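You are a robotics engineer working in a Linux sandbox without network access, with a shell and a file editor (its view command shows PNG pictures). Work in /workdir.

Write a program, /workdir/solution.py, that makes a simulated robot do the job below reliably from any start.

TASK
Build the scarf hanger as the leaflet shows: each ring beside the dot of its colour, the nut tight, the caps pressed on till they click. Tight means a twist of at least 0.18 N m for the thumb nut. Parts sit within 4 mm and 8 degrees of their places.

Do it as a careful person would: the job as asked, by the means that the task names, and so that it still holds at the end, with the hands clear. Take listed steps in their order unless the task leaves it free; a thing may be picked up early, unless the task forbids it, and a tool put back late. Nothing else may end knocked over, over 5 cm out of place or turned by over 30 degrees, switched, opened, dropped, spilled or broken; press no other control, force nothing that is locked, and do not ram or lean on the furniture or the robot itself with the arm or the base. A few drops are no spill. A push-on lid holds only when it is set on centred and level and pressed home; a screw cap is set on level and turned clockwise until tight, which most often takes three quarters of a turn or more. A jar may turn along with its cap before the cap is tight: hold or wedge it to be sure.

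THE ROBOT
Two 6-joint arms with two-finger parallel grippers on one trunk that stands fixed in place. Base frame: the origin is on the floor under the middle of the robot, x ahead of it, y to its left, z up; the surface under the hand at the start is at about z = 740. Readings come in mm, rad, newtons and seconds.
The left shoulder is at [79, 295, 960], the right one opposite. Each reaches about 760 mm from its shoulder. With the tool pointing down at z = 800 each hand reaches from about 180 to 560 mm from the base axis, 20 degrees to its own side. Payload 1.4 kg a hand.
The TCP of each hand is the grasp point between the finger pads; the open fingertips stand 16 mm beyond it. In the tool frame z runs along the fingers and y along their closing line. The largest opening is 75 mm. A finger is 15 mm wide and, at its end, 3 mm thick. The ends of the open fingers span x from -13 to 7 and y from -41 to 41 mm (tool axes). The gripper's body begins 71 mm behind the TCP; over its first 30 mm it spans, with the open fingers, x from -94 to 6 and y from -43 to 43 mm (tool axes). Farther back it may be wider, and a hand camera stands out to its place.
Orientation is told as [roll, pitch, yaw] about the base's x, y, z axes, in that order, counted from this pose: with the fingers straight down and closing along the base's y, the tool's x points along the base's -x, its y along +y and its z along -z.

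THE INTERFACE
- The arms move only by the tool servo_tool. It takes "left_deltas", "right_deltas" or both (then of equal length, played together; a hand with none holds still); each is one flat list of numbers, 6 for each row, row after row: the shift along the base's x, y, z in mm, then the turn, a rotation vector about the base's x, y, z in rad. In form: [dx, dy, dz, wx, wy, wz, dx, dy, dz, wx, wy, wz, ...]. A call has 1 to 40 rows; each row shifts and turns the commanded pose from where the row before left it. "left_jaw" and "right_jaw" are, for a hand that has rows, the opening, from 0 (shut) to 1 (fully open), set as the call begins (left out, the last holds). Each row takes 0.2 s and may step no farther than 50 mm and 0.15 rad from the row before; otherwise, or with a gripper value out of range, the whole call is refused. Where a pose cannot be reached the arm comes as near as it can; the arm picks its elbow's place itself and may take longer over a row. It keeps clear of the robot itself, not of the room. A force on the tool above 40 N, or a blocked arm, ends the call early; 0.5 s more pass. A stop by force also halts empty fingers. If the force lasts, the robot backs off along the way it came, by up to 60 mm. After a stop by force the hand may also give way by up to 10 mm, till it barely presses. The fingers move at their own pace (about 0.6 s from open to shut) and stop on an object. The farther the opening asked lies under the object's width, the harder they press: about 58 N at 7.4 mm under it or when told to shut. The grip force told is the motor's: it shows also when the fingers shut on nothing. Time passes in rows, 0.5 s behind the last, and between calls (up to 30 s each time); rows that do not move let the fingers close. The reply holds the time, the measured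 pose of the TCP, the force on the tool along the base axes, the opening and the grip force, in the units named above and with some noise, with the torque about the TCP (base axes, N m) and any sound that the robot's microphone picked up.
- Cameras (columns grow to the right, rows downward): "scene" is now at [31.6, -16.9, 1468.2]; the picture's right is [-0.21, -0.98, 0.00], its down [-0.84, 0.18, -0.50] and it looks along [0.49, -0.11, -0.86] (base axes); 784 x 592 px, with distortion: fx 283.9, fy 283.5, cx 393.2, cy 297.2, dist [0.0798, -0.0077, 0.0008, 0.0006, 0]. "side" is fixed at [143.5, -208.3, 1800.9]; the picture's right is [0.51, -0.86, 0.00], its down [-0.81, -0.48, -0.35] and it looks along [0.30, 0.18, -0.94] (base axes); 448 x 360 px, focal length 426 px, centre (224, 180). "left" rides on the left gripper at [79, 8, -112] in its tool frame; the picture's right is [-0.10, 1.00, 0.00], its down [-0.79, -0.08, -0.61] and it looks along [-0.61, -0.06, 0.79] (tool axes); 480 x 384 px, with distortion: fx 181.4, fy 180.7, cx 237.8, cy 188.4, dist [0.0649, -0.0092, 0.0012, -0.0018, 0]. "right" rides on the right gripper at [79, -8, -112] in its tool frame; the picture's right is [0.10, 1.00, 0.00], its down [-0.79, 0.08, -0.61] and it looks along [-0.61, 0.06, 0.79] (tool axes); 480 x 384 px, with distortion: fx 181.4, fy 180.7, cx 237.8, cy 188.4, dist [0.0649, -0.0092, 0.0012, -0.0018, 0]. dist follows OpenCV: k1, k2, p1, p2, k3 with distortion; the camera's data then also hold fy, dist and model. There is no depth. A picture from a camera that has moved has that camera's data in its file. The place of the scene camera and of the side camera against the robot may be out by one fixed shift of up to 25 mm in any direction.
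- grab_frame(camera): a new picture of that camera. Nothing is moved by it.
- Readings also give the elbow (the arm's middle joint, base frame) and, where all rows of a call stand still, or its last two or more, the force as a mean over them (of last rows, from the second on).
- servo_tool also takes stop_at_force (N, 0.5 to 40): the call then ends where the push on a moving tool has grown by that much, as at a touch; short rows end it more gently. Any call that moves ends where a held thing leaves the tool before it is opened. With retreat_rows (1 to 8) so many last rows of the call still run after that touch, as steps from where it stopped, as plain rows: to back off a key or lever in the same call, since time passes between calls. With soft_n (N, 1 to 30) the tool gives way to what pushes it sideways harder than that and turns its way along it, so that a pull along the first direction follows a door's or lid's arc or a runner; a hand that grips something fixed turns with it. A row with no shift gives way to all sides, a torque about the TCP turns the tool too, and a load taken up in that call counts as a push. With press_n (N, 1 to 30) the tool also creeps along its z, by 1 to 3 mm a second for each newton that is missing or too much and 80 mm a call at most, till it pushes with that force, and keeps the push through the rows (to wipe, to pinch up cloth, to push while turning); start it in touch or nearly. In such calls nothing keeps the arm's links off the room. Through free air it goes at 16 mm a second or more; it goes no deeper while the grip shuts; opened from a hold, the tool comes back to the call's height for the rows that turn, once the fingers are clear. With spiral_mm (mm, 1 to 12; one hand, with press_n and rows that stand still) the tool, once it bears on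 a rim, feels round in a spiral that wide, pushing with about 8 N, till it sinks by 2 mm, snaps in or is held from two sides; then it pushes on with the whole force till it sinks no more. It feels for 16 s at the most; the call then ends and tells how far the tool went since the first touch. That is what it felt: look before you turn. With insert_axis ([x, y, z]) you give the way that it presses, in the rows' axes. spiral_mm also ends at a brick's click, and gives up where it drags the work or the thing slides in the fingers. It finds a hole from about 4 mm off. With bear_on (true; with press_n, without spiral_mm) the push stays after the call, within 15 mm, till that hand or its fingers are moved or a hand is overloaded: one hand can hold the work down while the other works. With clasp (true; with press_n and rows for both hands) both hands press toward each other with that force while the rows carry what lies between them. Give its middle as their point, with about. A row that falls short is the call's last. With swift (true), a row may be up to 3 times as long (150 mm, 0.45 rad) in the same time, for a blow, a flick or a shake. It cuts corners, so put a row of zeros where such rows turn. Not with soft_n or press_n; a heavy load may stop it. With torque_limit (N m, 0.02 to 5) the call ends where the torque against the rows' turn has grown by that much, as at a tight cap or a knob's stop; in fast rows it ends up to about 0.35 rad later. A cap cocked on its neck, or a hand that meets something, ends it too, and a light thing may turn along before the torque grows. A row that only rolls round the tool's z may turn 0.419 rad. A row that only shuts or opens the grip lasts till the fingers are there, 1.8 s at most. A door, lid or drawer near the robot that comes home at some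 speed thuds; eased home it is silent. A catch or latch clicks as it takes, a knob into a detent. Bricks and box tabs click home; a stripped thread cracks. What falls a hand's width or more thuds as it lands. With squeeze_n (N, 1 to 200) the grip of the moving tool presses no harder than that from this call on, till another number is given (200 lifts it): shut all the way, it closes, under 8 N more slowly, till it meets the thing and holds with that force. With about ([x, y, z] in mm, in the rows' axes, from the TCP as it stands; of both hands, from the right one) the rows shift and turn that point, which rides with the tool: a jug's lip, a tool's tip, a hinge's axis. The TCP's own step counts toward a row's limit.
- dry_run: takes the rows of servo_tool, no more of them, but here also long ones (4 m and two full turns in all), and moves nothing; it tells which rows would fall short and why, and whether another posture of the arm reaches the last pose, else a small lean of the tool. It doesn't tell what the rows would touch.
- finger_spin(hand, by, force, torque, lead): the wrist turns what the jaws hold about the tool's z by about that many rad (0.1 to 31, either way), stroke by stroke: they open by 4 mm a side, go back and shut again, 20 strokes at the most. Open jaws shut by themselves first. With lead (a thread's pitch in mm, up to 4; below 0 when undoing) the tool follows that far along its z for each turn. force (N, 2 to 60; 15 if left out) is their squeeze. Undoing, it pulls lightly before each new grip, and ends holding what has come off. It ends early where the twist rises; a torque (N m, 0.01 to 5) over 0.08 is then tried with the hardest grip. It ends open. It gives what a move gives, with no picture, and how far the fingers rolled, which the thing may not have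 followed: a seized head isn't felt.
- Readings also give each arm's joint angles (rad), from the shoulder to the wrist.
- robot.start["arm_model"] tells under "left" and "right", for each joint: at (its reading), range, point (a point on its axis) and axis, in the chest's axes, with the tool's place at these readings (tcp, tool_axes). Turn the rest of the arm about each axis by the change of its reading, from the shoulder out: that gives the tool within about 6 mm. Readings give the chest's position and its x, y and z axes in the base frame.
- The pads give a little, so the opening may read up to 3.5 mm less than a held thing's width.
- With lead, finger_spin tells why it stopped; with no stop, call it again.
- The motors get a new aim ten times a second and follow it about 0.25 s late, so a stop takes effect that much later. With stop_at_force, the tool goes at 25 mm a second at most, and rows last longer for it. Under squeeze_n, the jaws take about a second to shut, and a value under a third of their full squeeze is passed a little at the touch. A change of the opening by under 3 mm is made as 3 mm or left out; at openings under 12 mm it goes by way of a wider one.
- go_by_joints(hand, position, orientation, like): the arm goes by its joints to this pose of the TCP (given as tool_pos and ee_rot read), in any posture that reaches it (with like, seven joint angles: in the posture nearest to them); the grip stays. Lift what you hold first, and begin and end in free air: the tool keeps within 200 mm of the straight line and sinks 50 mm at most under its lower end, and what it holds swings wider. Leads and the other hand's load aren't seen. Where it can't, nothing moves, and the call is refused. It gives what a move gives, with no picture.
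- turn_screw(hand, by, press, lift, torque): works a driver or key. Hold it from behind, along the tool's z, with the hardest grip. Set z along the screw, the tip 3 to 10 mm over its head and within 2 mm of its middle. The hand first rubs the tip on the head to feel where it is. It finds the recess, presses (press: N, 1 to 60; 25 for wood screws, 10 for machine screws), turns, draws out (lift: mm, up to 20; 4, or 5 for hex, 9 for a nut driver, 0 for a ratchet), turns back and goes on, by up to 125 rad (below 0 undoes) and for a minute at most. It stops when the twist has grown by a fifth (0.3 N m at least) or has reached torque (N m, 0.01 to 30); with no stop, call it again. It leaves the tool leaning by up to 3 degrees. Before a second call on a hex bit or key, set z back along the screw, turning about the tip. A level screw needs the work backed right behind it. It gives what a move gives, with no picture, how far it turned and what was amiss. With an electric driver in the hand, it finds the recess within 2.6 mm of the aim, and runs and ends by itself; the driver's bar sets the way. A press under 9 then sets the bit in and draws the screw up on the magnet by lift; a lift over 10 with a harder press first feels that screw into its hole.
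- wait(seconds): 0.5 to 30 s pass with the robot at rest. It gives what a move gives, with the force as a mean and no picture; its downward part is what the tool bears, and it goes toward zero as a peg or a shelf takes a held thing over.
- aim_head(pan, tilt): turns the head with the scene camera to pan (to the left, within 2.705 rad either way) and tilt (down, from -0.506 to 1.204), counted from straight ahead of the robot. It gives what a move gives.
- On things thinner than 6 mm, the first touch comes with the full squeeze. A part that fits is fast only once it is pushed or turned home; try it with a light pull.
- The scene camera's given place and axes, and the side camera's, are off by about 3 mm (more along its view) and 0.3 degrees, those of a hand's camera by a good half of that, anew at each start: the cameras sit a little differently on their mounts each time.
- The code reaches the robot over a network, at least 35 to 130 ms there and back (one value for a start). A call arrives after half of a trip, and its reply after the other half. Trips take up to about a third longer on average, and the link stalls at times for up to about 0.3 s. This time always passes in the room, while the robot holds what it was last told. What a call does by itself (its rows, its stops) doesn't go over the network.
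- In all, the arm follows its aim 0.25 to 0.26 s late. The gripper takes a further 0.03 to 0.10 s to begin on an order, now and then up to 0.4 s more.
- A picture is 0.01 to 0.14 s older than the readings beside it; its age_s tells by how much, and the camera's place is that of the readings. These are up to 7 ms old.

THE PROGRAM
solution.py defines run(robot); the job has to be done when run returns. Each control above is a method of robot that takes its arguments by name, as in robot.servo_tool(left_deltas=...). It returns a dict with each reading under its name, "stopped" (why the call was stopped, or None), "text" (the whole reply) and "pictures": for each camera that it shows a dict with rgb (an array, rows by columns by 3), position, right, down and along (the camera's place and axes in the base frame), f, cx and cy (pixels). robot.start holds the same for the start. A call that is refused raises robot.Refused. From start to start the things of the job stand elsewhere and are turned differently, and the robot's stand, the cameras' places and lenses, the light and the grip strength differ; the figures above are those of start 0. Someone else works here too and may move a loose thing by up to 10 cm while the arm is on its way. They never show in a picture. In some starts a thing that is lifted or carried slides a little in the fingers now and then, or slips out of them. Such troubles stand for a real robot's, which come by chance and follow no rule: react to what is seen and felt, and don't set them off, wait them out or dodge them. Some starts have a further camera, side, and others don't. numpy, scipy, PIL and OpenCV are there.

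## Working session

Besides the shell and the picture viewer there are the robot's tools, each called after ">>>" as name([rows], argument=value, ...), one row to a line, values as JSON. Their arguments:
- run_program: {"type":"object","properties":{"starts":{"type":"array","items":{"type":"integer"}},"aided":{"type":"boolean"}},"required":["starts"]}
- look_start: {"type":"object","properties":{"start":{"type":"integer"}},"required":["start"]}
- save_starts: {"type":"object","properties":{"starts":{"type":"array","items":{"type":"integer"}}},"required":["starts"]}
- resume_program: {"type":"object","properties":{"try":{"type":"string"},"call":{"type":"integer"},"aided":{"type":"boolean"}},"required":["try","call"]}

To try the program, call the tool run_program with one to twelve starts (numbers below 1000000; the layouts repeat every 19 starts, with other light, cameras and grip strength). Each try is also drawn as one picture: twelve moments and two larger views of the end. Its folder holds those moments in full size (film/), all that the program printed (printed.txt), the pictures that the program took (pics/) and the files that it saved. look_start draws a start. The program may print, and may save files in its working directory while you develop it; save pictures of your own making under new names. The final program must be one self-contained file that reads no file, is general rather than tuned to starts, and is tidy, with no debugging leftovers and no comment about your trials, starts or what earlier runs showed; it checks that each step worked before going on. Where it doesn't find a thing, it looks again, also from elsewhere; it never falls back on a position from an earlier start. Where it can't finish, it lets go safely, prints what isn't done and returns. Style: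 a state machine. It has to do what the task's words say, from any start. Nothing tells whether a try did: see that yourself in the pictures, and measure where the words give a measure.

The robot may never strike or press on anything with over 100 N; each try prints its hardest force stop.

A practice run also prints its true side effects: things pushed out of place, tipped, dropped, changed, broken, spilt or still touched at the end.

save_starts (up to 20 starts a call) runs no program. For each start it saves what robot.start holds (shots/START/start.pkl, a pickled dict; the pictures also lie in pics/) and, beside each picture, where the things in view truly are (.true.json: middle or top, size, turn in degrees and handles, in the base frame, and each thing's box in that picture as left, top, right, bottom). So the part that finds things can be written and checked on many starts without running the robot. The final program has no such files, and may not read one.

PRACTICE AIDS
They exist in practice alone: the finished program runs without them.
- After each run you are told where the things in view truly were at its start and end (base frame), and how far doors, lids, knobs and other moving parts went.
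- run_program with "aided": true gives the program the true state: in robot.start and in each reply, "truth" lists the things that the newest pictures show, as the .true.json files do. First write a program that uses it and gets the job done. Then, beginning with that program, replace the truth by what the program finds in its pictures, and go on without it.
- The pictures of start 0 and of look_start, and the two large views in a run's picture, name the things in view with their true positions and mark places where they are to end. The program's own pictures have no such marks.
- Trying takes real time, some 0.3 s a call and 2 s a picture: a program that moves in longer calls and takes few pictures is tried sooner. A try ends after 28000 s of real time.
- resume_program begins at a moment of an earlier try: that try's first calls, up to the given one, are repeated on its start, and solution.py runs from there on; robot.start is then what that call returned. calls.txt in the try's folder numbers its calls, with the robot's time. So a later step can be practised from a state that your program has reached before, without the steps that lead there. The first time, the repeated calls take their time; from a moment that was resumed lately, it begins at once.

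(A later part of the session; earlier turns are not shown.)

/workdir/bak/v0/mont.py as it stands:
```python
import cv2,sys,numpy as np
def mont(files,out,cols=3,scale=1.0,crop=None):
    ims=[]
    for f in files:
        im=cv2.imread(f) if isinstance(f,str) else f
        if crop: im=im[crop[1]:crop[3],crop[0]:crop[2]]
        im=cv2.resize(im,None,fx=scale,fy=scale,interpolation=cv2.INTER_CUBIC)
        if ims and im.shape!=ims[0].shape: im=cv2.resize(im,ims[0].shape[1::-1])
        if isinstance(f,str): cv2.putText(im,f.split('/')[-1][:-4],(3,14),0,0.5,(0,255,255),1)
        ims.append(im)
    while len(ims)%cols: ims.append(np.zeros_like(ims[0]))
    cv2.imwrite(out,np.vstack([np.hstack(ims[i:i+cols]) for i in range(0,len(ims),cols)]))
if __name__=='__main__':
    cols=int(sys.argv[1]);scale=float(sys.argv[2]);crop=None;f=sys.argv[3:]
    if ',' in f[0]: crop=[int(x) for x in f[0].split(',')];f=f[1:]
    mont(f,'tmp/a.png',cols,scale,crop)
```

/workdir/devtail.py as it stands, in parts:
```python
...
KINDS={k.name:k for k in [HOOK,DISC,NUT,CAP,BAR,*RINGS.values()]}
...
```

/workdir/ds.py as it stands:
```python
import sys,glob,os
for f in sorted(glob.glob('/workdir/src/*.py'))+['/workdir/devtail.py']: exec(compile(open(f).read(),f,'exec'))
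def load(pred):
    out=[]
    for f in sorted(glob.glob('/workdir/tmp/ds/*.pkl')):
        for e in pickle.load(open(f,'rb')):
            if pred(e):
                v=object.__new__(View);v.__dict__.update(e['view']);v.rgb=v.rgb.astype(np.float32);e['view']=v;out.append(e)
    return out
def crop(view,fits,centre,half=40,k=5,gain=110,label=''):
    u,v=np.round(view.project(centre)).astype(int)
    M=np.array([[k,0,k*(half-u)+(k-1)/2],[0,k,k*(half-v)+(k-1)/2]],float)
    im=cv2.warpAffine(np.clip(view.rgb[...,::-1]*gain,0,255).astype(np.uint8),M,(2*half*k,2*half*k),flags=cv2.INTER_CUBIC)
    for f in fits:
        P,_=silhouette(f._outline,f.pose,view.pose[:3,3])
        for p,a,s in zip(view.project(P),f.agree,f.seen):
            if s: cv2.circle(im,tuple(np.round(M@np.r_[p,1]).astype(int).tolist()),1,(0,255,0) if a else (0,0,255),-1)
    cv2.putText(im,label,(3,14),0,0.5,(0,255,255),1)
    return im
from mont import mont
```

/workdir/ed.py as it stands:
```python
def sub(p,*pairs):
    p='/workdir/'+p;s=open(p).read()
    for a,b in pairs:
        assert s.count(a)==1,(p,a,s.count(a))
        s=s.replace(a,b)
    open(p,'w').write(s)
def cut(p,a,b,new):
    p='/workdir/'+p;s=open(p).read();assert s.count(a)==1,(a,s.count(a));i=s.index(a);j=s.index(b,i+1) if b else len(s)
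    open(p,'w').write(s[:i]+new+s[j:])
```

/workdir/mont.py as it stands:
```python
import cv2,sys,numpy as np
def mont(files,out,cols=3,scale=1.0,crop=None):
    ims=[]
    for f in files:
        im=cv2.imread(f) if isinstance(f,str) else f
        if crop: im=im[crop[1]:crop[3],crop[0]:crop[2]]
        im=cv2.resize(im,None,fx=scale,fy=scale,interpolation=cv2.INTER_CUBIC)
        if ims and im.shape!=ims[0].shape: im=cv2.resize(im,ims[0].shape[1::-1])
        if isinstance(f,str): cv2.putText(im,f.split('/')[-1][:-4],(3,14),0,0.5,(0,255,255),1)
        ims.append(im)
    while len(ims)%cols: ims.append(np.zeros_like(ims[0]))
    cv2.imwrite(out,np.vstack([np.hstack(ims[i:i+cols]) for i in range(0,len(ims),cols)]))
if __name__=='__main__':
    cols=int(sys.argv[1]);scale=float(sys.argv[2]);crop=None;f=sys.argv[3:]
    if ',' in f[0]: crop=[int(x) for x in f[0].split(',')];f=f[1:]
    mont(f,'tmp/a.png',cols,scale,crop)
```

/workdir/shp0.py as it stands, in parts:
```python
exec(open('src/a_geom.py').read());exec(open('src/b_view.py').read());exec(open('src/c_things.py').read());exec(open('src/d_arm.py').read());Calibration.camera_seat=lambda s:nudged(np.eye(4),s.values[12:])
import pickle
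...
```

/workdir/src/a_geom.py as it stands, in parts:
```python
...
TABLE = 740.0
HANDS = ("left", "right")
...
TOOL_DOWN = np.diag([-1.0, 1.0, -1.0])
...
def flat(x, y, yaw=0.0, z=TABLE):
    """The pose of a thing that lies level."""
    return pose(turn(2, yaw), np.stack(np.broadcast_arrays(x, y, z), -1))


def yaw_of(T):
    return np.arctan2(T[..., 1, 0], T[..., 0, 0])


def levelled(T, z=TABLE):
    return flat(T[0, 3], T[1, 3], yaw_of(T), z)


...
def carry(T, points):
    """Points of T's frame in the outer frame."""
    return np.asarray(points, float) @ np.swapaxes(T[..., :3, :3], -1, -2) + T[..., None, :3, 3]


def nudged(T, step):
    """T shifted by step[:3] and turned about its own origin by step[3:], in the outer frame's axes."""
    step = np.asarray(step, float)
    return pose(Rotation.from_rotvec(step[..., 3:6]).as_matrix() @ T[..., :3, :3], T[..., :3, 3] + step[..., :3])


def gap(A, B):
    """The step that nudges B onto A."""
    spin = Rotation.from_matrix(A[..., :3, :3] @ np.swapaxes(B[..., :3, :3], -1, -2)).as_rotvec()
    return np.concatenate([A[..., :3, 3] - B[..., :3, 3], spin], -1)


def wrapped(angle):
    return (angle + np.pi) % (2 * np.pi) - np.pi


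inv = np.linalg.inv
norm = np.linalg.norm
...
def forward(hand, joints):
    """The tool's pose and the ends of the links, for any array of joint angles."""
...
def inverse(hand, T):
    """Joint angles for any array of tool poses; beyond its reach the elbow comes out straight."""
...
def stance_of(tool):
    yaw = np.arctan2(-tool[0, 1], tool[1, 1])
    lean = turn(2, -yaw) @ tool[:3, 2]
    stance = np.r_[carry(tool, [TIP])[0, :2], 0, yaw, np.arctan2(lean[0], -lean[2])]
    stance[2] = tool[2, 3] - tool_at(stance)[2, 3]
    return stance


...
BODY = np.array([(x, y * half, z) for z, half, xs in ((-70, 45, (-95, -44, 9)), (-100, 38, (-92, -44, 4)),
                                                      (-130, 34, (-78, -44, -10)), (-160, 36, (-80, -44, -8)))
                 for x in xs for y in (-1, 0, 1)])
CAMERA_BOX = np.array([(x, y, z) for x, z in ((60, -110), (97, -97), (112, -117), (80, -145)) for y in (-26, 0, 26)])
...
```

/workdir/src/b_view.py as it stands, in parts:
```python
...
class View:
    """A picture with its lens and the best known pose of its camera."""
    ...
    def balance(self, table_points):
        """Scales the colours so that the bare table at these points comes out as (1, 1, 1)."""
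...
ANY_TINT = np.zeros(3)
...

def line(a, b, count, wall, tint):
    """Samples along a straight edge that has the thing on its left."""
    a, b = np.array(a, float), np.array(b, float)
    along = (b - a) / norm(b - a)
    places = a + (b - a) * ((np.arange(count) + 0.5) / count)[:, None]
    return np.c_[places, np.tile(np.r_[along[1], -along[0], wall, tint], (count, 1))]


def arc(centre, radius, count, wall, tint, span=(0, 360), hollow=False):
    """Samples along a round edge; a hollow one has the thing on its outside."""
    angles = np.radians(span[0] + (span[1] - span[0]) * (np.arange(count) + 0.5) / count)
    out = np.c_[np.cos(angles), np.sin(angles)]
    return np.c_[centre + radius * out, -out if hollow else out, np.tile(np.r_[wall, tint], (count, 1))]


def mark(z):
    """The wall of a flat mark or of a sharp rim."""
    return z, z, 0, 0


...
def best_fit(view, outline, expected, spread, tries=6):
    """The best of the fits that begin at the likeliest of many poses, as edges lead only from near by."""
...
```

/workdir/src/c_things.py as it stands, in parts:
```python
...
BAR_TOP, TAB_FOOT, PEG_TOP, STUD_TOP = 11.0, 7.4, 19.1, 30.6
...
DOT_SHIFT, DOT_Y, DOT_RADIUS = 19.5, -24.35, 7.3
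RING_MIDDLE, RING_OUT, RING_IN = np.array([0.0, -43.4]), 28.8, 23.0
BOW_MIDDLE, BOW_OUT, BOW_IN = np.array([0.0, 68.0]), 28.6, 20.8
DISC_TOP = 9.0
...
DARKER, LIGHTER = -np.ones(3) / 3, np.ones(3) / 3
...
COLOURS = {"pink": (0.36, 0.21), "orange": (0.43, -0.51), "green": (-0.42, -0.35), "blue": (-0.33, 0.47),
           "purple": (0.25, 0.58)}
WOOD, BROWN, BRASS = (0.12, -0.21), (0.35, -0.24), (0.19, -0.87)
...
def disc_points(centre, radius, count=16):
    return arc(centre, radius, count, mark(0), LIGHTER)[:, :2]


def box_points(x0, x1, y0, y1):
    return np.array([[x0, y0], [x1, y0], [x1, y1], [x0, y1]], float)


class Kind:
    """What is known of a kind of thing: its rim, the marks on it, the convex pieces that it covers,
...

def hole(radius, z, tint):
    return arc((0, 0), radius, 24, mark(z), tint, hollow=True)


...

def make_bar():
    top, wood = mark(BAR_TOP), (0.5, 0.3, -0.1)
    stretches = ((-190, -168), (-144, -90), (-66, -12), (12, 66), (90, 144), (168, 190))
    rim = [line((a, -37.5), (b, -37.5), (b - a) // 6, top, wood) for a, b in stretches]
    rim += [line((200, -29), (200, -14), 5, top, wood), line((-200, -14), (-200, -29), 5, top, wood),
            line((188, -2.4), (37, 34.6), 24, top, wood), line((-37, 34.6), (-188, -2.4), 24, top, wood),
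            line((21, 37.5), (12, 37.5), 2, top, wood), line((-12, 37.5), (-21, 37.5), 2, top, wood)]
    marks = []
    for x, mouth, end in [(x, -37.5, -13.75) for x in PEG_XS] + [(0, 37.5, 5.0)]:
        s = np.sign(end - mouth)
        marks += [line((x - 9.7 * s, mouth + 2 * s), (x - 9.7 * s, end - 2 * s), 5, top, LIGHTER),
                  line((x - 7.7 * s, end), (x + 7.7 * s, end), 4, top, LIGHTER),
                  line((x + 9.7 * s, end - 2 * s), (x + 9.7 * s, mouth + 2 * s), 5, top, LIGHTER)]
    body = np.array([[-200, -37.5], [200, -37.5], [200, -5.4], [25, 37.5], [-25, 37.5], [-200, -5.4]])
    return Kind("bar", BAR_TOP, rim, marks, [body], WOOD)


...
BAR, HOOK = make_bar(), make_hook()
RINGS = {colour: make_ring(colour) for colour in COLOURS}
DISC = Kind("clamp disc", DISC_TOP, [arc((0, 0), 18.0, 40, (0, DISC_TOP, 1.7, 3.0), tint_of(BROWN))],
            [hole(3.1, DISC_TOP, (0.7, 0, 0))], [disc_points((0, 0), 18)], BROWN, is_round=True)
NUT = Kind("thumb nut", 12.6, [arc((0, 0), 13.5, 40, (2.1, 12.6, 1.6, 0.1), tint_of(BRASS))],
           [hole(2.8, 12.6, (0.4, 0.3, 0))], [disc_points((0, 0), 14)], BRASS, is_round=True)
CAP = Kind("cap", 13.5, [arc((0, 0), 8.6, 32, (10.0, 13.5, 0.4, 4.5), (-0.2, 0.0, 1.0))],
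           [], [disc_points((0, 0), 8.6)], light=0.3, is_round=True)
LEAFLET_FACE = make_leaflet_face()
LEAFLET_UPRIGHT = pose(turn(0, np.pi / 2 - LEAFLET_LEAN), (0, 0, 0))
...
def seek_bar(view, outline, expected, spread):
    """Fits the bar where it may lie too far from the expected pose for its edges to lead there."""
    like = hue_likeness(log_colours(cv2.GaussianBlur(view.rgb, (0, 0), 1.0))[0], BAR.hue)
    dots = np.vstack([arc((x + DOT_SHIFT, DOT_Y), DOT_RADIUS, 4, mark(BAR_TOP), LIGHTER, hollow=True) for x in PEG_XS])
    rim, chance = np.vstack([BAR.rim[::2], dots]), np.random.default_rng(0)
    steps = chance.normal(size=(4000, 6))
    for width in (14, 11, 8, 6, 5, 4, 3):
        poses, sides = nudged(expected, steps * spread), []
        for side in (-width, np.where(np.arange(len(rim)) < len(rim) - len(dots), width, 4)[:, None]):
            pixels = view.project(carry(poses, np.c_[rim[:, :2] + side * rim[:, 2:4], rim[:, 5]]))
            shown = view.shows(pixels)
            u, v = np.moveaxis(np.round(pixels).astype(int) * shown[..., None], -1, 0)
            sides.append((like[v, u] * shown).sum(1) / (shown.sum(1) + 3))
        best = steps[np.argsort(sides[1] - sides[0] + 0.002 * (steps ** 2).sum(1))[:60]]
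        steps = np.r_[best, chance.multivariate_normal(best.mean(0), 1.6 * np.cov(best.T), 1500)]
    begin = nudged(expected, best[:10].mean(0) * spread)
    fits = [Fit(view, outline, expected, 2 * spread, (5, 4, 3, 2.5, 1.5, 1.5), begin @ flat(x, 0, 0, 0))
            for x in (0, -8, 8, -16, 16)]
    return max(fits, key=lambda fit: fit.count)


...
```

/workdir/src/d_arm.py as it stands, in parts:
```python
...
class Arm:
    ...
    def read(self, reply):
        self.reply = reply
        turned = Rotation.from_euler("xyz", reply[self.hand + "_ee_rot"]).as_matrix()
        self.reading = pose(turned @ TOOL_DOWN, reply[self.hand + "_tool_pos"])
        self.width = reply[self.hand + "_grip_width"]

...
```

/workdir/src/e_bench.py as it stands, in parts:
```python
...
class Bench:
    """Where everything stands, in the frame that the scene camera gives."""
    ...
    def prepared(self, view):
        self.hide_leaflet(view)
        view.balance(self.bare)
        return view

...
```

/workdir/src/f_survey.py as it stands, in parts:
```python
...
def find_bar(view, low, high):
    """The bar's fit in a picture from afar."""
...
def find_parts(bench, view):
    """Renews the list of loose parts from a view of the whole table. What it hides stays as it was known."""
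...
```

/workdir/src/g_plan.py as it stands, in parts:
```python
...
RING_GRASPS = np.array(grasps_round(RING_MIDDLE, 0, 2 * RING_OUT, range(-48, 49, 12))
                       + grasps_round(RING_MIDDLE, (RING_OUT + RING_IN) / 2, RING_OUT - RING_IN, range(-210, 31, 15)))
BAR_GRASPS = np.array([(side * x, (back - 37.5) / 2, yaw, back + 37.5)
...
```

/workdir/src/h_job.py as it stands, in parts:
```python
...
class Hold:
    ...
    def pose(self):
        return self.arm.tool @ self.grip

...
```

```bash
cd /workdir; cat t_survey.py | head -60; cat t_layouts.py | head -40; cat t_site.py
```

```text
for f in('a_geom','b_view','c_things'): exec(open(f'src/{f}.py').read())
import pickle,json,time,glob
np.set_printoptions(precision=1,suppress=True,linewidth=190)
def truth(s):
    T={}
    for f in sorted(glob.glob(f'shots/{s}/pics/*.true.json')):
        for t in json.load(open(f))['things']:
            if 'centre' in t: T[(t['name'],tuple(t['centre']))]=t
    return list(T.values())
for s in range(19):
    t0=time.time();d=pickle.load(open(f'shots/{s}/start.pkl','rb'));v=View(d['pictures']['scene']);tr=truth(s)
    X,Y=np.meshgrid(np.arange(380,560,6),np.arange(-350,350,6));v.balance(np.stack([X,Y,0*X+TABLE],-1).reshape(-1,3))
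    top=TopView(v,(200,-400),(760,400),11);sc,T=top.matches(BAR)[0]
    f=Fit(v,BAR.outline,T,lying_spread(BAR,20,15));v.pose[:3,3]-=f.pose[:3,3]-T[:3,3]*[0,0,1]-f.pose[:3,3]*[1,1,0];bar=levelled(f.pose)
    b=[t for t in tr if t['name']=='hanger bar'][0];off=bar[:2,3]-b['centre'][:2]
    lo,hi=find_table(v,bar);lf=find_leaflet(v,(lo[0]+150,bar[1,3]-250),(hi[0]-60,bar[1,3]+250))
    lt=[t for t in tr if t['name']=='leaflet']
    print(s,'bar %.2f %.2f dz %.1f'%(sc,f.share,f.pose[2,3]-TABLE),off,'%.1f'%(np.degrees(yaw_of(bar))-b['yaw']),'table',lo,hi[1]-lo[1],'leaf',None if lf is None else (carry(lf,[[0,57.5,0]])[0,:2]-off,round(np.degrees(yaw_of(lf)))),[(t['centre'][:2],t['yaw']) for t in lt],''.join(c[0] for c in read_dots(v,bar) or '?'))
    if lf is not None:
        f=Fit(v,LEAFLET_FACE,lf@LEAFLET_UPRIGHT,[20,20,2,.1,.1,.1]);print('   lean',np.degrees(np.arcsin(f.pose[2,2])).round(1),f.share.round(2),'top miss',np.median(f.misses[46:62]).round(2),end='')
        X,Y=np.meshgrid(np.linspace(-210,210,9),np.linspace(0,305,9));v.hide(carry(lf@LEAFLET_UPRIGHT,np.stack([X,Y,0*X],-1).reshape(-1,3)))
    top=TopView(v,lo-(10,70),hi+(5,70));o=''
    for k,n,name in [(r,1,'hanger ring') for r in RINGS.values()]+[(HOOK,1,'hanger hook'),(DISC,1,'clamp disc'),(NUT,1,'thumb nut'),(CAP,5,'ring cap')]:
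        o+=' '+k.name[:3]
        for sc,T in top.matches(k,n+1):
            if sc<.25: continue
            f=Fit(v,k.outline,T,lying_spread(k),(2,1.5,1.5));c=carry(f.pose,[k.middle])[0,:2]-off
            e=min([norm(c-t['centre'][:2]) for t in tr if t['name']==name]+[999]);o+=' %.2f/%.1f:%.0f'%(sc,f.share,e)
    print(o,'%.1fs'%(time.time()-t0))
import glob,json,os,sys
for f in sorted(glob.glob('/workdir/src/*.py')): exec(compile(open(f).read(),f,'exec'))
exec(open('/workdir/devtail.py').read())
def truth(s):
    T={}
    for f in sorted(glob.glob(f'/workdir/shots/{s}/pics/*.true.json')):
        for t in json.load(open(f))['things']:
            if 'centre' in t: T[(t['name'],tuple(t['centre']))]=t
    return list(T.values())
COL=list(COLOURS)
def layout(s):
    d=pickle.load(open(f'/workdir/shots/{s}/start.pkl','rb'));tr=truth(s);fn=f'/workdir/tmp/lay{s}.pkl'
    b=[t for t in tr if t['name']=='hanger bar'][0];tb=flat(*b['centre'][:2],np.radians(b['yaw']))
    lo,hi,lf,cs=pickle.load(open(fn,'rb'));ys=[t['centre'][1] for t in tr if t['name'] in('hanger ring','hanger hook','ring cap','thumb nut','clamp disc')]
    if abs(hi[1]-lo[1]-935)>25: c=(max(ys)+min(ys))/2;lo[1]=c-467;hi[1]=c+467
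    class R: start=d
    B=Builder(R);B.bench=Bench(tb,COL,lo,hi,lf);cs=iter(cs)
    for t in tr:
        k={'hanger hook':HOOK,'clamp disc':DISC,'thumb nut':NUT,'ring cap':CAP}.get(t['name']) or (RINGS[next(cs)] if t['name']=='hanger ring' else None)
        if k: B.bench.parts.append(Part(k,flat(*t['centre'][:2],np.radians(t['yaw']))@flat(0,{HOOK:-43}.get(k,0 if k.is_round else 31),0,0)))
    return B
def draw(bench,extra=()):
    im=np.full((330,560,3),255,np.uint8);px=lambda P:np.round(np.c_[280-np.asarray(P)[:,1]*.42,350-np.asarray(P)[:,0]*.42]).astype(np.int32)
    cv2.polylines(im,[px(box_points(bench.low[0],bench.high[0],bench.low[1],bench.high[1]))],True,(0,0,0))
    cv2.fillPoly(im,[px(carry(bench.leaflet,np.c_[box_points(-210,210,0,115),np.zeros(4)]))],(200,200,200))
    for h in HANDS: cv2.circle(im,tuple(px([ARM_BASE[h]])[0].tolist()),int(500*.42),(200,220,200))
    C={'pink':(200,120,255),'orange':(0,140,255),'green':(0,170,0),'blue':(255,80,0),'purple':(160,0,130)}
    for k,T,fill in [(BAR,bench.bar,1)]+[(p.kind,p.pose,1) for p in bench.parts]+[(k,T,0) for k,T in extra]:
        for pc in k.pieces:
            c=C.get(k.name.split()[0],(90,160,200) if k is BAR else (60,60,60));P=[px(carry(T,np.c_[pc,np.zeros(len(pc))]))]
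            cv2.fillPoly(im,P,c) if fill else cv2.polylines(im,P,True,(0,0,255))
    return im
if __name__=='__main__':
    ims=[]
    for s in map(int,sys.argv[1:]) if sys.argv[1:] else range(19):
        B=layout(s);im=draw(B.bench,[(t.kind,B.bench.bar@t.pose) for t in B.bench.seats[:8]]);cv2.putText(im,str(s),(5,20),0,.7,(0,0,0),2);ims.append(im[:300])
        lt=[t for t in truth(s) if t['name']=='leaflet']
        print(s,B.bench.low,B.bench.leaflet[:2,3],'%.0f'%np.degrees(yaw_of(B.bench.leaflet)),[(t['centre'],t['yaw'],t.get('size')) for t in lt])
    import mont;mont.mont(ims,"/workdir/tmp/a.png",4,.8)
exec(open('/workdir/t_layouts.py').read().split("if __name__")[0])
ims=[];QUIET.add('site')
for s in map(int,sys.argv[1:]) if sys.argv[1:] else range(19):
    B=layout(s);be=B.bench;t0=time.time();o=str(s)
    def do(ps,zone,t=None):
        global o
        o+=' '+('' if t else '-')+ps[0].kind.name[0]
        for _ in range(6):
            try: h=plan_fetch(be,B.arms,ps,zone,t)
            except Trouble: o+='XX';be.parts.remove(ps[0]);return
            o+='%s%s%d'%('' if h.part in ps else '!',h.arm.hand[0].upper(),round(np.degrees(h.pitch)))
            h.part.pose=h.goal
            if h.seat: be.parts.remove(h.part);return
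            if not t and h.part in ps: return
        o+='LOOP'
    for i,t in enumerate(be.seats):
        if i in (0,3):
            site=choose_site(be,B.arms);zone=be.reserved(site)
            if i==3: im=draw(be,[(BAR,site)]+[(t.kind,site@t.pose) for t in be.seats[:8]]);cv2.putText(im,str(s),(5,20),0,.7,(0,0,0),2);ims.append(im[:300])
            for p in [p for p in be.parts if lies_in(zone,p)]: do([p],zone)
            if site is not be.bar: g=gap(site,be.bar);o+=' [%d,%d,%d]%.1f'%(g[0],g[1],np.degrees(g[5]),plan_slide(be,B.arms,site,be.obstacles(BAR)).cost)
            be.bar=site
        ps=[p for p in be.parts if p.kind is t.kind]
        if ps: do(ps,be.reserved(be.bar),t)
        t.filled=t.done=True
        if t.kind is NUT: o+='(%.1f)'%min(Tightening(a,be.bar,be.obstacles()).cost for a in B.arms)
    print(o,'%.0fs'%(time.time()-t0),flush=True)
import mont;mont.mont(ims,"/workdir/tmp/site%d.png"%len(ims),4,.8)
```

```bash
cd /workdir; cat > t4.py <<'E'
from ds import *
E=load(lambda e:e['kind'] in('cap','thumb nut','clamp disc','hook'))
A=ANY_TINT
def anyof(o):
    o=o.copy();o[:,8:]=0;return o
V={'cap':{'now':CAP.outline,'foot':np.vstack([CAP.outline,arc((0,0),8.4,32,(0,13.5,.6,4.5),A)]),'any':np.vstack([anyof(CAP.outline),arc((0,0),8.4,32,(0,13.5,.6,4.5),A)])},
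 'thumb nut':{'now':NUT.outline,'any':anyof(NUT.outline),'top':np.vstack([anyof(NUT.outline),arc((0,0),13.5,40,mark(12.6),A)])},
 'clamp disc':{'now':DISC.outline,'any':anyof(DISC.outline)},'hook':{'now':HOOK.outline,'any':anyof(HOOK.outline)}}
for kn,vs in V.items():
    for name,o0 in vs.items():
        seqs=[];sh={}
        for e in E:
            if e['kind']!=kn: continue
            v=e['view'];o=o0.copy();o[:,:2]-=e['shift']
            if e['who'] in('__init__','follow'):
                if e['who']=='__init__':
                    f=best_fit(v,o,e['expected'],e['spread']);ref=inv(v.pose)@f.pose;seqs.append([e['run'][-2:],e['call'],[]])
                else:
                    ex=v.pose@ref;f=best_fit(v,o,ex,e['spread']*[1,1,.2,1,1,1]);seqs[-1][2].append((f.pose@flat(*-e['shift'],0,0))[0,3]-(ex@flat(*-e['shift'],0,0))[0,3])
            else: f=best_fit(v,o,e['expected'],e['spread'])
            sh.setdefault(e['who'][:4],[]).append(f.share)
        print(kn,name,{k:'%.2f/%.2f'%(np.mean(x),np.min(x)) for k,x in sh.items()})
        print('   ',' '.join('%.1f±%.1f'%(np.mean(s[2]),np.std(s[2])) for s in seqs if s[2]))
E
time python3 t4.py
```

```text
cap now {'pick': '0.95/0.88', '__in': '0.81/0.40', 'foll': '0.51/0.30', 'cap_': '0.92/0.88'}
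    0.5±0.1 -1.5±1.4 -1.9±2.7 -1.3±1.2 -0.2±0.2 0.1±0.0 -5.4±0.0 -5.3±0.0 0.1±0.1 -5.5±0.0 0.1±0.1 0.2±0.1 0.1±0.1
cap foot {'pick': '0.78/0.69', '__in': '0.68/0.25', 'foll': '0.60/0.23', 'cap_': '0.82/0.78'}
    -0.2±0.0 -0.7±0.1 -0.1±0.1 -0.2±0.1 -0.6±0.0 0.0±0.1 -0.4±0.0 -0.3±0.0 -0.3±0.1 -0.2±0.0 -0.3±0.3 -0.2±0.1 -0.3±0.2
cap any {'pick': '0.78/0.69', '__in': '0.74/0.50', 'foll': '0.75/0.19', 'cap_': '0.83/0.73'}
    -0.2±0.0 -0.7±0.1 -0.1±0.0 -0.2±0.0 -0.6±0.0 -0.1±0.1 -0.4±0.0 -0.3±0.0 -0.4±0.1 -0.2±0.0 -0.1±0.4 -0.3±0.2 -0.2±0.2
thumb nut now {'pick': '0.71/0.66', '__in': '0.77/0.60', 'foll': '0.52/0.34', 'moun': '0.61/0.44'}
    0.3±0.1 0.3±0.2 0.3±0.1 -2.1±0.3
thumb nut any {'pick': '0.80/0.72', '__in': '0.76/0.56', 'foll': '0.71/0.59', 'moun': '0.79/0.72'}
    0.0±0.1 -0.1±0.0 -0.1±0.1 -1.8±0.2
thumb nut top {'pick': '0.78/0.62', '__in': '0.74/0.58', 'foll': '0.72/0.49', 'moun': '0.80/0.75'}
    0.1±0.0 0.1±0.0 -0.0±0.1 -1.9±0.1
clamp disc now {'pick': '0.87/0.67', '__in': '0.74/0.61', 'foll': '0.64/0.38', 'moun': '0.56/0.45'}
    -0.1±0.1 0.0±0.0 0.1±0.0 -0.2±0.1
clamp disc any {'pick': '0.89/0.75', '__in': '0.80/0.72', 'foll': '0.67/0.47', 'moun': '0.68/0.61'}
    -0.1±0.1 0.0±0.0 0.0±0.1 -0.2±0.1
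hook now {'pick': '0.73/0.62', '__in': '0.67/0.60', 'foll': '0.65/0.45', 'moun': '0.63/0.57'}
    -1.3±0.7 -0.3±0.1 -0.0±0.1 -0.9±0.3
hook any {'pick': '0.70/0.60', '__in': '0.69/0.60', 'foll': '0.69/0.48', 'moun': '0.69/0.61'}
    -1.0±0.3 -0.2±0.1 0.1±0.1 -0.5±0.2
real	1m2.949s
user	0m56.577s
sys	0m5.873s
```

```bash
cd /workdir; cp -r src bak/src_025; cat > t5.py <<'E'
import sys,glob,json
for f in sorted(glob.glob(sys.argv[1]+'/*.py'))+['/workdir/devtail.py']: exec(compile(open(f).read(),f,'exec'))
def note(*a): pass
def truth(s):
    T={}
    for f in sorted(glob.glob(f'/workdir/shots/{s}/pics/*.true.json')):
        for t in json.load(open(f))['things']:
            if 'centre' in t: T[(t['name'],tuple(t['centre']))]=t
    return list(T.values())
R={}
for s in range(19):
    d=pickle.load(open(f'shots/{s}/start.pkl','rb'));v=View(d['pictures']['scene']);tr=truth(s)
    X,Y=np.meshgrid(np.arange(380,560,6),np.arange(-350,350,6));v.balance(np.stack([X,Y,0*X+TABLE],-1).reshape(-1,3))
    try: f=find_bar(v,(200,-400),(760,400))
    except Trouble: continue
    v.pose[2,3]-=f.pose[2,3]-TABLE;bar=levelled(f.pose)
    b=[t for t in tr if t['name']=='hanger bar'][0];off=bar[:2,3]-b['centre'][:2]
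    lo,hi,lf,cs=pickle.load(open(f'tmp/lay{s}.pkl','rb'));be=Bench(bar,list(COLOURS),lo,hi,lf);be.prepared(v);find_parts(be,v)
    for p in be.parts:
        name={HOOK:'hanger hook',DISC:'clamp disc',NUT:'thumb nut',CAP:'ring cap'}.get(p.kind,'hanger ring')
        ts=[t for t in tr if t['name']==name]
        if not ts: continue
        t=min(ts,key=lambda t:norm(p.place-off-t['centre'][:2]));e=norm(p.place-off-t['centre'][:2])
        R.setdefault(p.kind.name,[]).append((e,0 if p.kind.is_round else abs(np.degrees(wrapped(yaw_of(p.pose)-np.radians(t['yaw']))))))
for k,x in R.items():
    x=np.array(x);g=x[x[:,0]<15];print(k,len(x),'false',len(x)-len(g),'pos med/max %.1f %.1f'%(np.median(g[:,0]),g[:,0].max()),'yaw %.1f %.1f'%(np.median(g[:,1]),g[:,1].max()))
E
python3 - <<'E'
from ed import *
cut('src/c_things.py','def hole(radius','def make_bar','''def hole(radius, z):
    return arc((0, 0), radius, 24, mark(z), hollow=True)


def make_ring(colour):
    rim = [arc(RING_MIDDLE, RING_OUT, 44, (0, 11, 3.5, 1.2), span=(120, 420)),
           arc(RING_MIDDLE, RING_IN, 36, (9, 11, 2.3, 2.3), span=(120, 420), hollow=True),
           line((9.2, -13), (9.2, 9), 8, mark(11)), line((8, 10.1), (-8, 10.1), 6, mark(11)),
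           line((-9.2, 9), (-9.2, -13), 8, mark(11))]
    pieces = [disc_points(RING_MIDDLE, RING_OUT), box_points(-9, 9, -16, 10)]
    return Kind(colour + " ring", 11.0, rim, [hole(3.2, 11)], pieces, COLOURS[colour])


def make_hook():
    wall, tab = (0, 11, 2.8, 1.5), (TAB_FOOT, 11, 0, 0)
    rim = [arc(BOW_MIDDLE, BOW_OUT, 44, wall, DARKER, (-25, 185)),
           arc(BOW_MIDDLE, BOW_IN, 32, wall, DARKER, (-25, 185), hollow=True),
           line((8.9, 38.1), (19.9, 48.1), 6, wall, DARKER), line((14.7, 53.9), (3.7, 43.9), 6, wall, DARKER),
           line((9, -9), (9, 27), 12, tab), line((-8, -10.2), (8, -10.2), 6, tab), line((-9, 27), (-9, -9), 12, tab)]
    pieces = [disc_points(BOW_MIDDLE, BOW_OUT), box_points(-9, 9, -10, 44)]
    return Kind("hook", 11.0, rim, [hole(3.2, 11)], pieces, light=-0.7)


''')
cut('src/c_things.py','DISC = Kind(','LEAFLET_FACE =','''DISC = Kind("clamp disc", DISC_TOP, [arc((0, 0), 18.0, 40, (0, DISC_TOP, 1.7, 3.0))], [hole(3.1, DISC_TOP)],
            [disc_points((0, 0), 18)], BROWN, is_round=True)
NUT = Kind("thumb nut", 12.6, [arc((0, 0), 13.5, 40, (2.1, 12.6, 1.6, 0.1))],
           [arc((0, 0), 13.5, 40, mark(12.6)), hole(2.8, 12.6)], [disc_points((0, 0), 14)], BRASS, is_round=True)
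CAP = Kind("cap", 13.5, [arc((0, 0), 8.6, 32, (10.0, 13.5, 0.4, 4.5))], [arc((0, 0), 8.4, 32, (0, 13.5, 0.6, 4.5))],
           [disc_points((0, 0), 8.6)], light=0.3, is_round=True)
''')
sub('src/c_things.py',("np.array([0.0, -43.4]), 28.8, 23.0","np.array([0.0, -43.5]), 28.9, 23.6"),
 ("arc(centre, radius, count, mark(0), LIGHTER)[:, :2]","arc(centre, radius, count, mark(0))[:, :2]"),
 ("4, mark(BAR_TOP), LIGHTER, hollow=True)","4, mark(BAR_TOP), hollow=True)"))
sub('src/b_view.py',("def line(a, b, count, wall, tint):","def line(a, b, count, wall, tint=ANY_TINT):"),("def arc(centre, radius, count, wall, tint, span","def arc(centre, radius, count, wall, tint=ANY_TINT, span"))
sub('src/g_plan.py',("RING_OUT - RING_IN, range","6.0, range"),("(RING_OUT + RING_IN) / 2, 6.0","RING_OUT - 3, 6.0"))
E
(python3 t5.py bak/src_025 > tmp/o1.txt) & python3 t5.py src > tmp/o2.txt; wait; paste tmp/o1.txt tmp/o2.txt
```

```text
hook 10 false 3 pos med/max 2.3 4.8 yaw 0.7 7.9	hook 10 false 3 pos med/max 2.3 4.6 yaw 0.7 6.7
thumb nut 16 false 0 pos med/max 1.9 8.5 yaw 0.0 0.0	thumb nut 16 false 0 pos med/max 1.6 7.2 yaw 0.0 0.0
pink ring 12 false 0 pos med/max 5.2 8.5 yaw 1.9 8.4	pink ring 12 false 0 pos med/max 3.7 7.4 yaw 0.7 7.5
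orange ring 13 false 3 pos med/max 4.9 7.8 yaw 2.6 16.3	orange ring 13 false 1 pos med/max 4.3 8.1 yaw 2.7 7.4
green ring 15 false 0 pos med/max 2.3 14.8 yaw 1.1 1.9	green ring 15 false 0 pos med/max 2.7 12.6 yaw 3.5 5.4
blue ring 14 false 1 pos med/max 2.2 5.1 yaw 0.4 2.0	blue ring 14 false 1 pos med/max 2.7 5.3 yaw 1.6 9.4
purple ring 14 false 0 pos med/max 1.6 14.6 yaw 0.5 1.2	purple ring 14 false 1 pos med/max 2.4 4.4 yaw 2.4 5.5
cap 94 false 9 pos med/max 1.8 8.6 yaw 0.0 0.0	cap 94 false 9 pos med/max 1.6 8.6 yaw 0.0 0.0
clamp disc 14 false 0 pos med/max 1.8 4.9 yaw 0.0 0.0	clamp disc 14 false 0 pos med/max 2.1 5.1 yaw 0.0 0.0src/c_things.py:150: RuntimeWarning: overflow encountered in multiply
  distance = cv2.distanceTransform((~(like > 0.3)).astype(np.uint8), cv2.DIST_L2, 3) * self.STEP
bak/src_025/c_things.py:153: RuntimeWarning: overflow encountered in multiply
  distance = cv2.distanceTransform((~(like > 0.3)).astype(np.uint8), cv2.DIST_L2, 3) * self.STEP
```

```bash
cd /workdir; python3 - <<'E'
from ed import *
sub('src/c_things.py',("cv2.DIST_L2, 3) * self.STEP\n        seeds = distance < np.where(self.valid, 3, 8 if kind.is_round else 25)","cv2.DIST_L2, 3)\n        seeds = distance < np.where(self.valid, 3, 8 if kind.is_round else 25) / self.STEP"))
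E
cat > t6.py <<'E'
from ds import *
E=load(lambda e:e['who'] in('pick','mount','cap_experiment'))
R={}
for i,e in enumerate(E):
    k=KINDS[e['kind']];v=e['view'];key=(k.name.split()[-1],e['who'][:4])
    f=best_fit(v,k.outline,e['expected'],e['spread']);r=R.setdefault(key,([],[]))
    def m(f): return (f.share,(f.score+np.sum((gap(f.pose,f._ex)/e['spread'])**2)/2)/max(f.seen.sum(),1))
    f._ex=e['expected'];r[0].append(m(f))
    if e['who']=='pick':
      for a in (0.5+i,2.5+i,4.5+i):
        ex=nudged(e['expected'],np.r_[45*np.cos(a),45*np.sin(a),0,0,0,0]);f=best_fit(v,k.outline,ex,e['spread']);f._ex=ex
        if f.seen.mean()>.6: r[1].append(m(f))
    elif k is CAP or 'ring' in k.name: pass
for k,(a,b) in R.items():
    a=np.array(a);b=np.array(b+[(0,0)]);print(k,len(a),'true min',a.min(0),'med',np.median(a,0),'null max',b.max(0),'med',np.median(b,0))
E
python3 t6.py
```

```text
('ring', 'pick') 18 true min [0.53 0.53] med [0.66 0.65] null max [0.3  0.16] med [0.16 0.09]
('hook', 'pick') 5 true min [0.62 0.47] med [0.67 0.65] null max [0.31 0.15] med [0.14 0.07]
('hook', 'moun') 4 true min [0.61 0.54] med [0.69 0.63] null max [0 0] med [0. 0.]
('disc', 'pick') 6 true min [0.75 0.72] med [0.9  0.84] null max [0.42 0.39] med [0.22 0.08]
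('disc', 'moun') 4 true min [0.61 0.57] med [0.66 0.64] null max [0 0] med [0. 0.]
('nut', 'pick') 4 true min [0.62 0.46] med [0.81 0.74] null max [0.24 0.06] med [0.18 0.05]
('nut', 'moun') 3 true min [0.75 0.72] med [0.83 0.79] null max [0 0] med [0. 0.]
('cap', 'pick') 14 true min [0.69 0.65] med [0.77 0.72] null max [0.7  0.67] med [0.18 0.05]
('ring', 'moun') 5 true min [0.54 0.5 ] med [0.59 0.54] null max [0 0] med [0. 0.]
('cap', 'cap_') 5 true min [0.73 0.69] med [0.81 0.78] null max [0 0] med [0. 0.]
```

```bash
cd /workdir; cat > t7.py <<'E'
from ds import *
def calls(d):
    f=open(d+'/calls.pkl','rb');pickle.load(f);n=0
    while True:
        try: c=pickle.load(f)
        except EOFError: return
        n+=1;yield n,c
from scipy.spatial import cKDTree,ConvexHull
def dense(P):
    h=ConvexHull(P);w=np.random.default_rng(0).dirichlet([.5]*3,60)
    return np.vstack([w@P[s] for s in h.simplices])
B_,C_=dense(BODY),dense(CAMERA_BOX)
for d,lo,hi in (('025_start26',288,305),('025_start26',178,192),('025_start20',262,275),('025_start23',138,150)):
  for n,(name,k,r) in calls('runs/'+d):
    if lo<=n<=hi and name=='servo_tool':
        S={}
        for h in HANDS:
            T=pose(Rotation.from_euler('xyz',r[h+'_ee_rot']).as_matrix()@TOOL_DOWN,r[h+'_tool_pos']);e=forward(h,inverse(h,T))[1]
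            S[h]=(T,dict(body=carry(T,B_),cam=carry(T,C_),wrist=np.linspace(e[2],e[3],8),fore=np.linspace(e[1],e[2],20)))
        ds=sorted((cKDTree(S['left'][1][a]).query(S['right'][1][b])[0].min(),a,b) for a in S['left'][1] for b in S['right'][1])
        print(d[-2:],n,stance_of(S['left'][0]),stance_of(S['right'][0]),['%.0f %s-%s'%x for x in ds[:2]],'MEET' if 'other arm' in r['text'] else '')
    if n>hi: break
E
python3 t7.py
```

```text
26 289 [194.24 546.43 220.39   0.56   0.07] [ 249.46 -103.26   38.71    2.08   -0.02] ['458 fore-fore', '458 fore-wrist'] 
26 290 [194.24 546.43 220.39   0.56   0.07] [ 250.09 -102.47   27.8     2.08   -0.03] ['461 fore-fore', '461 fore-wrist'] 
26 291 [194.24 546.43 220.49   0.56   0.07] [ 252.52 -102.93   19.02    2.08   -0.02] ['467 fore-fore', '467 fore-wrist'] 
26 292 [194.24 546.43 220.49   0.56   0.07] [ 253.45 -102.81   11.82    2.08   -0.02] ['471 fore-fore', '471 fore-wrist'] 
26 293 [194.34 546.43 220.49   0.56   0.07] [ 253.45 -102.81   11.72    2.08   -0.02] ['471 fore-fore', '471 fore-wrist'] 
26 294 [194.34 546.53 220.49   0.56   0.07] [ 253.45 -102.71   11.52    2.08   -0.02] ['471 fore-fore', '471 fore-wrist'] 
26 295 [368.32  95.96  84.08   1.07   0.01] [ 253.67 -102.74   11.51    2.08   -0.02] ['43 cam-body', '71 cam-wrist'] MEET
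26 297 [368.12  95.76  83.98   1.07   0.01] [ 253.77 -102.74   11.51    2.08   -0.02] ['42 cam-body', '70 cam-wrist'] MEET
26 298 [367.02  95.26  82.88   1.07   0.01] [ 253.89 -102.72   11.51    2.08   -0.02] ['41 cam-body', '70 cam-wrist'] 
26 299 [367.02  95.26  82.88   1.07   0.01] [ 257.29 -100.66   11.      2.08   -0.03] ['40 cam-body', '69 cam-wrist'] 
26 300 [367.02  95.26  82.88   1.07   0.01] [ 257.39 -100.66   11.      2.08   -0.03] ['40 cam-body', '69 cam-wrist'] MEET
26 301 [164.55 621.19 274.55   0.47   0.08] [ 257.49 -100.76   11.      2.08   -0.03] ['507 fore-fore', '507 fore-wrist'] 
26 302 [164.55 621.19 274.65   0.47   0.08] [ 216.94 -488.75  179.94   -0.65   -0.12] ['750 fore-fore', '825 fore-cam'] 
26 304 [164.65 621.19 274.65   0.47   0.08] [ 253.49 -149.82   38.19    2.28    0.02] ['540 fore-body', '545 fore-fore'] 
26 305 [164.65 621.19 274.65   0.47   0.08] [ 252.99 -149.18   27.88    2.27    0.03] ['544 fore-body', '548 fore-fore'] 
26 178 [195.51 545.26 219.98   0.57   0.07] [ 341.4  -164.83    4.35    1.28    0.69] ['624 fore-fore', '632 fore-body'] 
26 179 [195.51 545.26 220.08   0.57   0.07] [ 345.54 -160.74    3.76    1.29    0.72] ['624 fore-fore', '633 fore-body'] 
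26 180 [374.49  12.17  62.95   1.17  -0.01] [ 345.94 -160.31    3.78    1.29    0.72] ['73 cam-body', '146 body-body'] 
26 182 [375.31  14.16  31.65   1.17  -0.01] [ 346.36 -160.31    3.78    1.29    0.72] ['56 cam-body', '147 body-body'] 
26 183 [374.8   14.03  30.64   1.17  -0.02] [ 346.46 -160.21    3.78    1.29    0.72] ['56 cam-body', '147 body-body'] 
26 184 [377.38  11.13  30.4   -2.63  -0.03] [ 346.97 -159.68    3.6     1.29    0.72] ['70 body-body', '154 wrist-body'] 
26 185 [376.64  11.45  30.31  -2.63  -0.02] [ 346.97 -159.68    3.6     1.29    0.72] ['70 body-body', '154 wrist-body'] 
26 186 [373.55  15.85  26.65   1.16  -0.01] [ 347.28 -159.48    3.5     1.29    0.72] ['54 cam-body', '148 body-body'] 
26 188 [375.58  17.14  26.85   1.17  -0.01] [ 347.38 -159.38    3.5     1.29    0.72] ['56 cam-body', '149 body-body'] 
26 189 [376.9   16.4   27.55   1.17  -0.01] [ 347.49 -159.36    3.51    1.29    0.73] ['56 cam-body', '149 body-body'] 
26 190 [379.22  11.16  28.13  -2.63  -0.02] [ 347.93 -159.47    3.12    1.29    0.73] ['70 body-body', '154 wrist-body'] 
26 191 [377.93  12.1   27.64  -2.63  -0.02] [ 347.92 -159.37    3.12    1.29    0.73] ['71 body-body', '154 wrist-body'] 
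26 192 [376.8   17.66  27.46   1.16  -0.01] [ 348.22 -159.27    3.02    1.29    0.73] ['57 cam-body', '150 body-body'] 
20 262 [205.71 531.07 218.55   0.61   0.03] [ 360.88 -188.76   12.58    1.33    0.71] ['634 fore-fore', '646 fore-body'] 
20 263 [205.71 531.07 218.55   0.61   0.03] [ 360.87 -188.25   12.38    1.33    0.71] ['634 fore-fore', '646 fore-body'] 
20 264 [205.71 531.07 218.55   0.61   0.03] [ 360.68 -187.76   11.81    1.32    0.72] ['635 fore-fore', '647 fore-body'] 
20 265 [398.06 -14.83  57.48   1.21   0.01] [ 362.   -187.03   11.93    1.32    0.73] ['66 cam-body', '147 body-body'] 
20 267 [396.   -15.87  26.58   1.21   0.  ] [ 362.19 -186.81   11.94    1.32    0.73] ['48 cam-body', '148 body-body'] 
20 268 [394.84 -15.65  25.09   1.21   0.  ] [ 362.4  -186.61   11.94    1.32    0.73] ['48 cam-body', '148 body-body'] 
20 269 [397.42 -14.23  26.06  -2.57  -0.04] [ 363.25 -185.99   12.17    1.32    0.73] ['64 body-body', '143 wrist-body'] 
20 270 [394.22 -15.23  24.88  -2.58  -0.03] [ 363.34 -185.88   12.17    1.32    0.73] ['63 body-body', '142 wrist-body'] 
20 271 [394.34 -14.63  22.45   1.21   0.01] [ 363.98 -185.47   12.18    1.32    0.74] ['46 cam-body', '148 body-body'] 
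20 273 [400.44 -13.77  26.06   1.21   0.01] [ 364.06 -185.37   12.18    1.32    0.74] ['49 cam-body', '150 body-body'] 
20 274 [400.04 -13.97  25.96   1.21   0.01] [ 364.37 -185.27   12.18    1.32    0.74] ['48 cam-body', '149 body-body'] 
20 275 [399.22 -12.82  26.68  -2.58  -0.03] [ 364.9  -184.75   12.3     1.32    0.74] ['65 body-body', '145 wrist-body'] 
23 138 [278.33 181.26  11.18   0.36   0.  ] [ 227.03 -527.61  221.59   -0.6    -0.  ] ['587 cam-fore', '604 cam-cam'] 
23 139 [277.81 180.63  10.59   0.36   0.  ] [ 227.03 -527.61  221.59   -0.6    -0.  ] ['587 cam-fore', '604 cam-cam'] 
23 140 [277.67 180.19  10.59   0.36  -0.  ] [316.42   9.16  57.13   2.82   0.01] ['59 cam-body', '77 body-body'] 
23 141 [277.67 180.09  10.59   0.36  -0.  ] [319.25   5.04  56.56   2.8    0.01] ['62 cam-body', '77 body-body'] 
23 143 [277.88 179.76  10.59   0.36  -0.  ] [322.09   5.86  27.47   2.8    0.01] ['64 cam-body', '69 body-body'] 
23 144 [277.88 179.76  10.59   0.36  -0.  ] [320.95   1.85  25.57   2.8    0.01] ['67 cam-body', '72 body-body'] 
23 145 [277.96 179.33  10.58   0.36  -0.  ] [317.     5.01  24.46  -0.99  -0.01] ['40 body-cam', '52 cam-cam'] 
23 146 [277.96 179.33  10.58   0.36  -0.  ] [318.1    4.02  24.    -0.99  -0.  ] ['39 body-cam', '52 cam-cam'] 
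23 147 [278.16 179.01  10.68   0.37  -0.01] [320.82   4.26  23.86   2.79   0.01] ['64 cam-body', '69 body-body'] 
23 149 [278.16 179.01  10.68   0.37  -0.01] [320.82   4.26  23.96   2.79   0.01] ['64 cam-body', '69 body-body'] 
23 150 [278.16 178.91  10.68   0.37  -0.01] [320.73   1.72  23.67   2.8    0.01] ['66 cam-body', '71 body-body'] 
```

```bash
cd /workdir; cat > t8.py <<'E'
from ds import *
from t7h import calls
for d,ns in (('025_start26',(295,297,300,301,302,308,309,310,311)),('025_start27',(27,28,29,30))):
  for n,(name,k,r) in calls('runs/'+d):
    if n in ns and name=='servo_tool':
        h='left' if 'left_deltas' in k else 'right';rows=np.array(k[h+'_deltas']).reshape(-1,6)
        T=pose(Rotation.from_euler('xyz',r[h+'_ee_rot']).as_matrix()@TOOL_DOWN,r[h+'_tool_pos'])
        print(n,h,len(rows),'sum',rows.sum(0),'now',T[:3,3],'J',inverse(h,T),r['time'],r['stopped'],[l for l in r['text'].split('\n') if 'reach' in l])
        if 'reach' in r['text']: print('   cum',np.cumsum(rows,0)[[10,11,12,23,24,25],:3].tolist() if len(rows)>25 else '')
    if name=='servo_tool' and n+1 in ns: print('  before',r['left_tool_pos'],r['right_tool_pos'],r['time'])
    if n>max(ns): break
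E
cat > t7h.py <<'E'
import pickle
def calls(d):
    f=open(d+'/calls.pkl','rb');pickle.load(f);n=0
    while True:
        try: c=pickle.load(f)
        except EOFError: return
        n+=1;yield n,c
E
python3 t8.py | cut -c1-420
```

```text
  before [194.3, 545.8, 976.8] [254.4, -101.3, 767.6] 631.7
295 left 34 sum [ 199.8  -524.3  -158.1    -0.15   -0.03    0.59] now [367.7  96.8 840.1] J [-0.47  0.42  0.31 -0.81  0.    1.53] 637.3 None ['left hand out of reach, approached as far as the arm can: row 25 (row 25: the arm would meet the other arm; short by 4.0 mm and 0.0 rad)']
   cum [[78.79999999999998, -197.60000000000005, -63.400000000000006], [85.89999999999998, -216.10000000000005, -68.9], [92.89999999999998, -234.50000000000006, -74.4], [166.59999999999997, -434.8, -132.50000000000003], [173.19999999999996, -452.8, -137.60000000000002], [179.89999999999995, -470.7, -142.8]]
297 left 14 sum [ 30.1  -77.   -54.5   -0.02   0.     0.1 ] now [367.5  96.6 840. ] J [-0.47  0.42  0.31 -0.81  0.    1.53] 638.2 None ['left hand out of reach, approached as far as the arm can: row 1 (row 1: the arm would meet the other arm; short by 8.0 mm and 0.0 rad)']
   cum 
  before [366.4, 96.1, 838.9] [258.0, -99.3, 767.1] 644.0
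300 right 6 sum [ 0.2  0.3 42.1  0.  -0.   0. ] now [258.1 -99.3 767.1] J [ 0.93  0.51  0.55 -0.96  0.02  1.16] 644.8 None ['right hand out of reach, approached as far as the arm can: row 1 (row 1: the arm would meet the other arm; short by 9.0 mm and 0.0 rad)']
   cum 
  before [366.4, 96.1, 838.9] [258.1, -99.3, 767.1] 644.8
301 left 32 sum [-201.5   524.5   191.      0.15    0.03   -0.59] now [ 164.4  620.3 1030.9] J [ 1.18  0.31 -0.32 -0.09 -0.01 -0.71] 651.8 None []
  before [164.4, 620.3, 1030.9] [258.2, -99.4, 767.1] 651.8
302 right 37 sum [ -35.9  -388.2   182.9    -0.11   -0.01   -2.72] now [ 218.1 -490.6  936.3] J [-0.86  0.21  0.23 -0.31  0.03  0.22] 659.8 None []
  before [164.5, 620.3, 1031.0] [248.9, -145.5, 778.6] 673.0
308 right 3 sum [ 0.  0. -2.  0.  0.  0.] now [ 248.7 -145.5  778.5] J [ 0.8   0.35  0.73 -0.96  0.09  1.47] 674.2 None []
  before [164.5, 620.3, 1031.0] [248.7, -145.5, 778.5] 674.2
309 right 2 sum [-0.1 -0.1 -7.   0.   0.   0. ] now [ 246.3 -145.4  775.9] J [ 0.79  0.36  0.73 -0.95  0.12  1.48] 675.2 None []
  before [164.6, 620.3, 1031.0] [246.3, -145.4, 775.9] 675.2
310 right 3 sum [0. 0. 0. 0. 0. 0.] now [ 246.3 -145.2  776.1] J [ 0.79  0.36  0.73 -0.95  0.12  1.48] 677.0 None []
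  before [164.6, 620.3, 1031.0] [246.3, -145.2, 776.1] 677.0
311 right 7 sum [ 0.4  0.4 55.4  0.  -0.   0. ] now [ 253.9 -150.5  804.4] J [ 0.81  0.27  0.72 -0.86  0.04  1.47] 679.0 None []
  before [205.8, 521.9, 973.9] [477.8, -133.8, 846.4] 64.3
28 right 14 sum [-20.   136.5  -19.7   -0.25   0.06  -0.56] now [435.9  -8.7 803.8] J [ 0.67  1.37 -1.25 -0.07  0.04  0.3 ] 67.9 None ["right hand out of reach, approached as far as the arm can: row 12 (row 12: the arm can't take that pose from this posture; short by 15.0 mm and 0.035 rad)"]
   cum 
  before [205.8, 521.9, 973.9] [435.9, -8.7, 803.8] 67.9
30 right 17 sum [ -57.   -106.9    26.      0.05   -0.43   -1.18] now [ 385.  -107.4  845.9] J [ 0.63  0.4   0.32 -0.97 -0.39 -0.78] 72.2 None []
```

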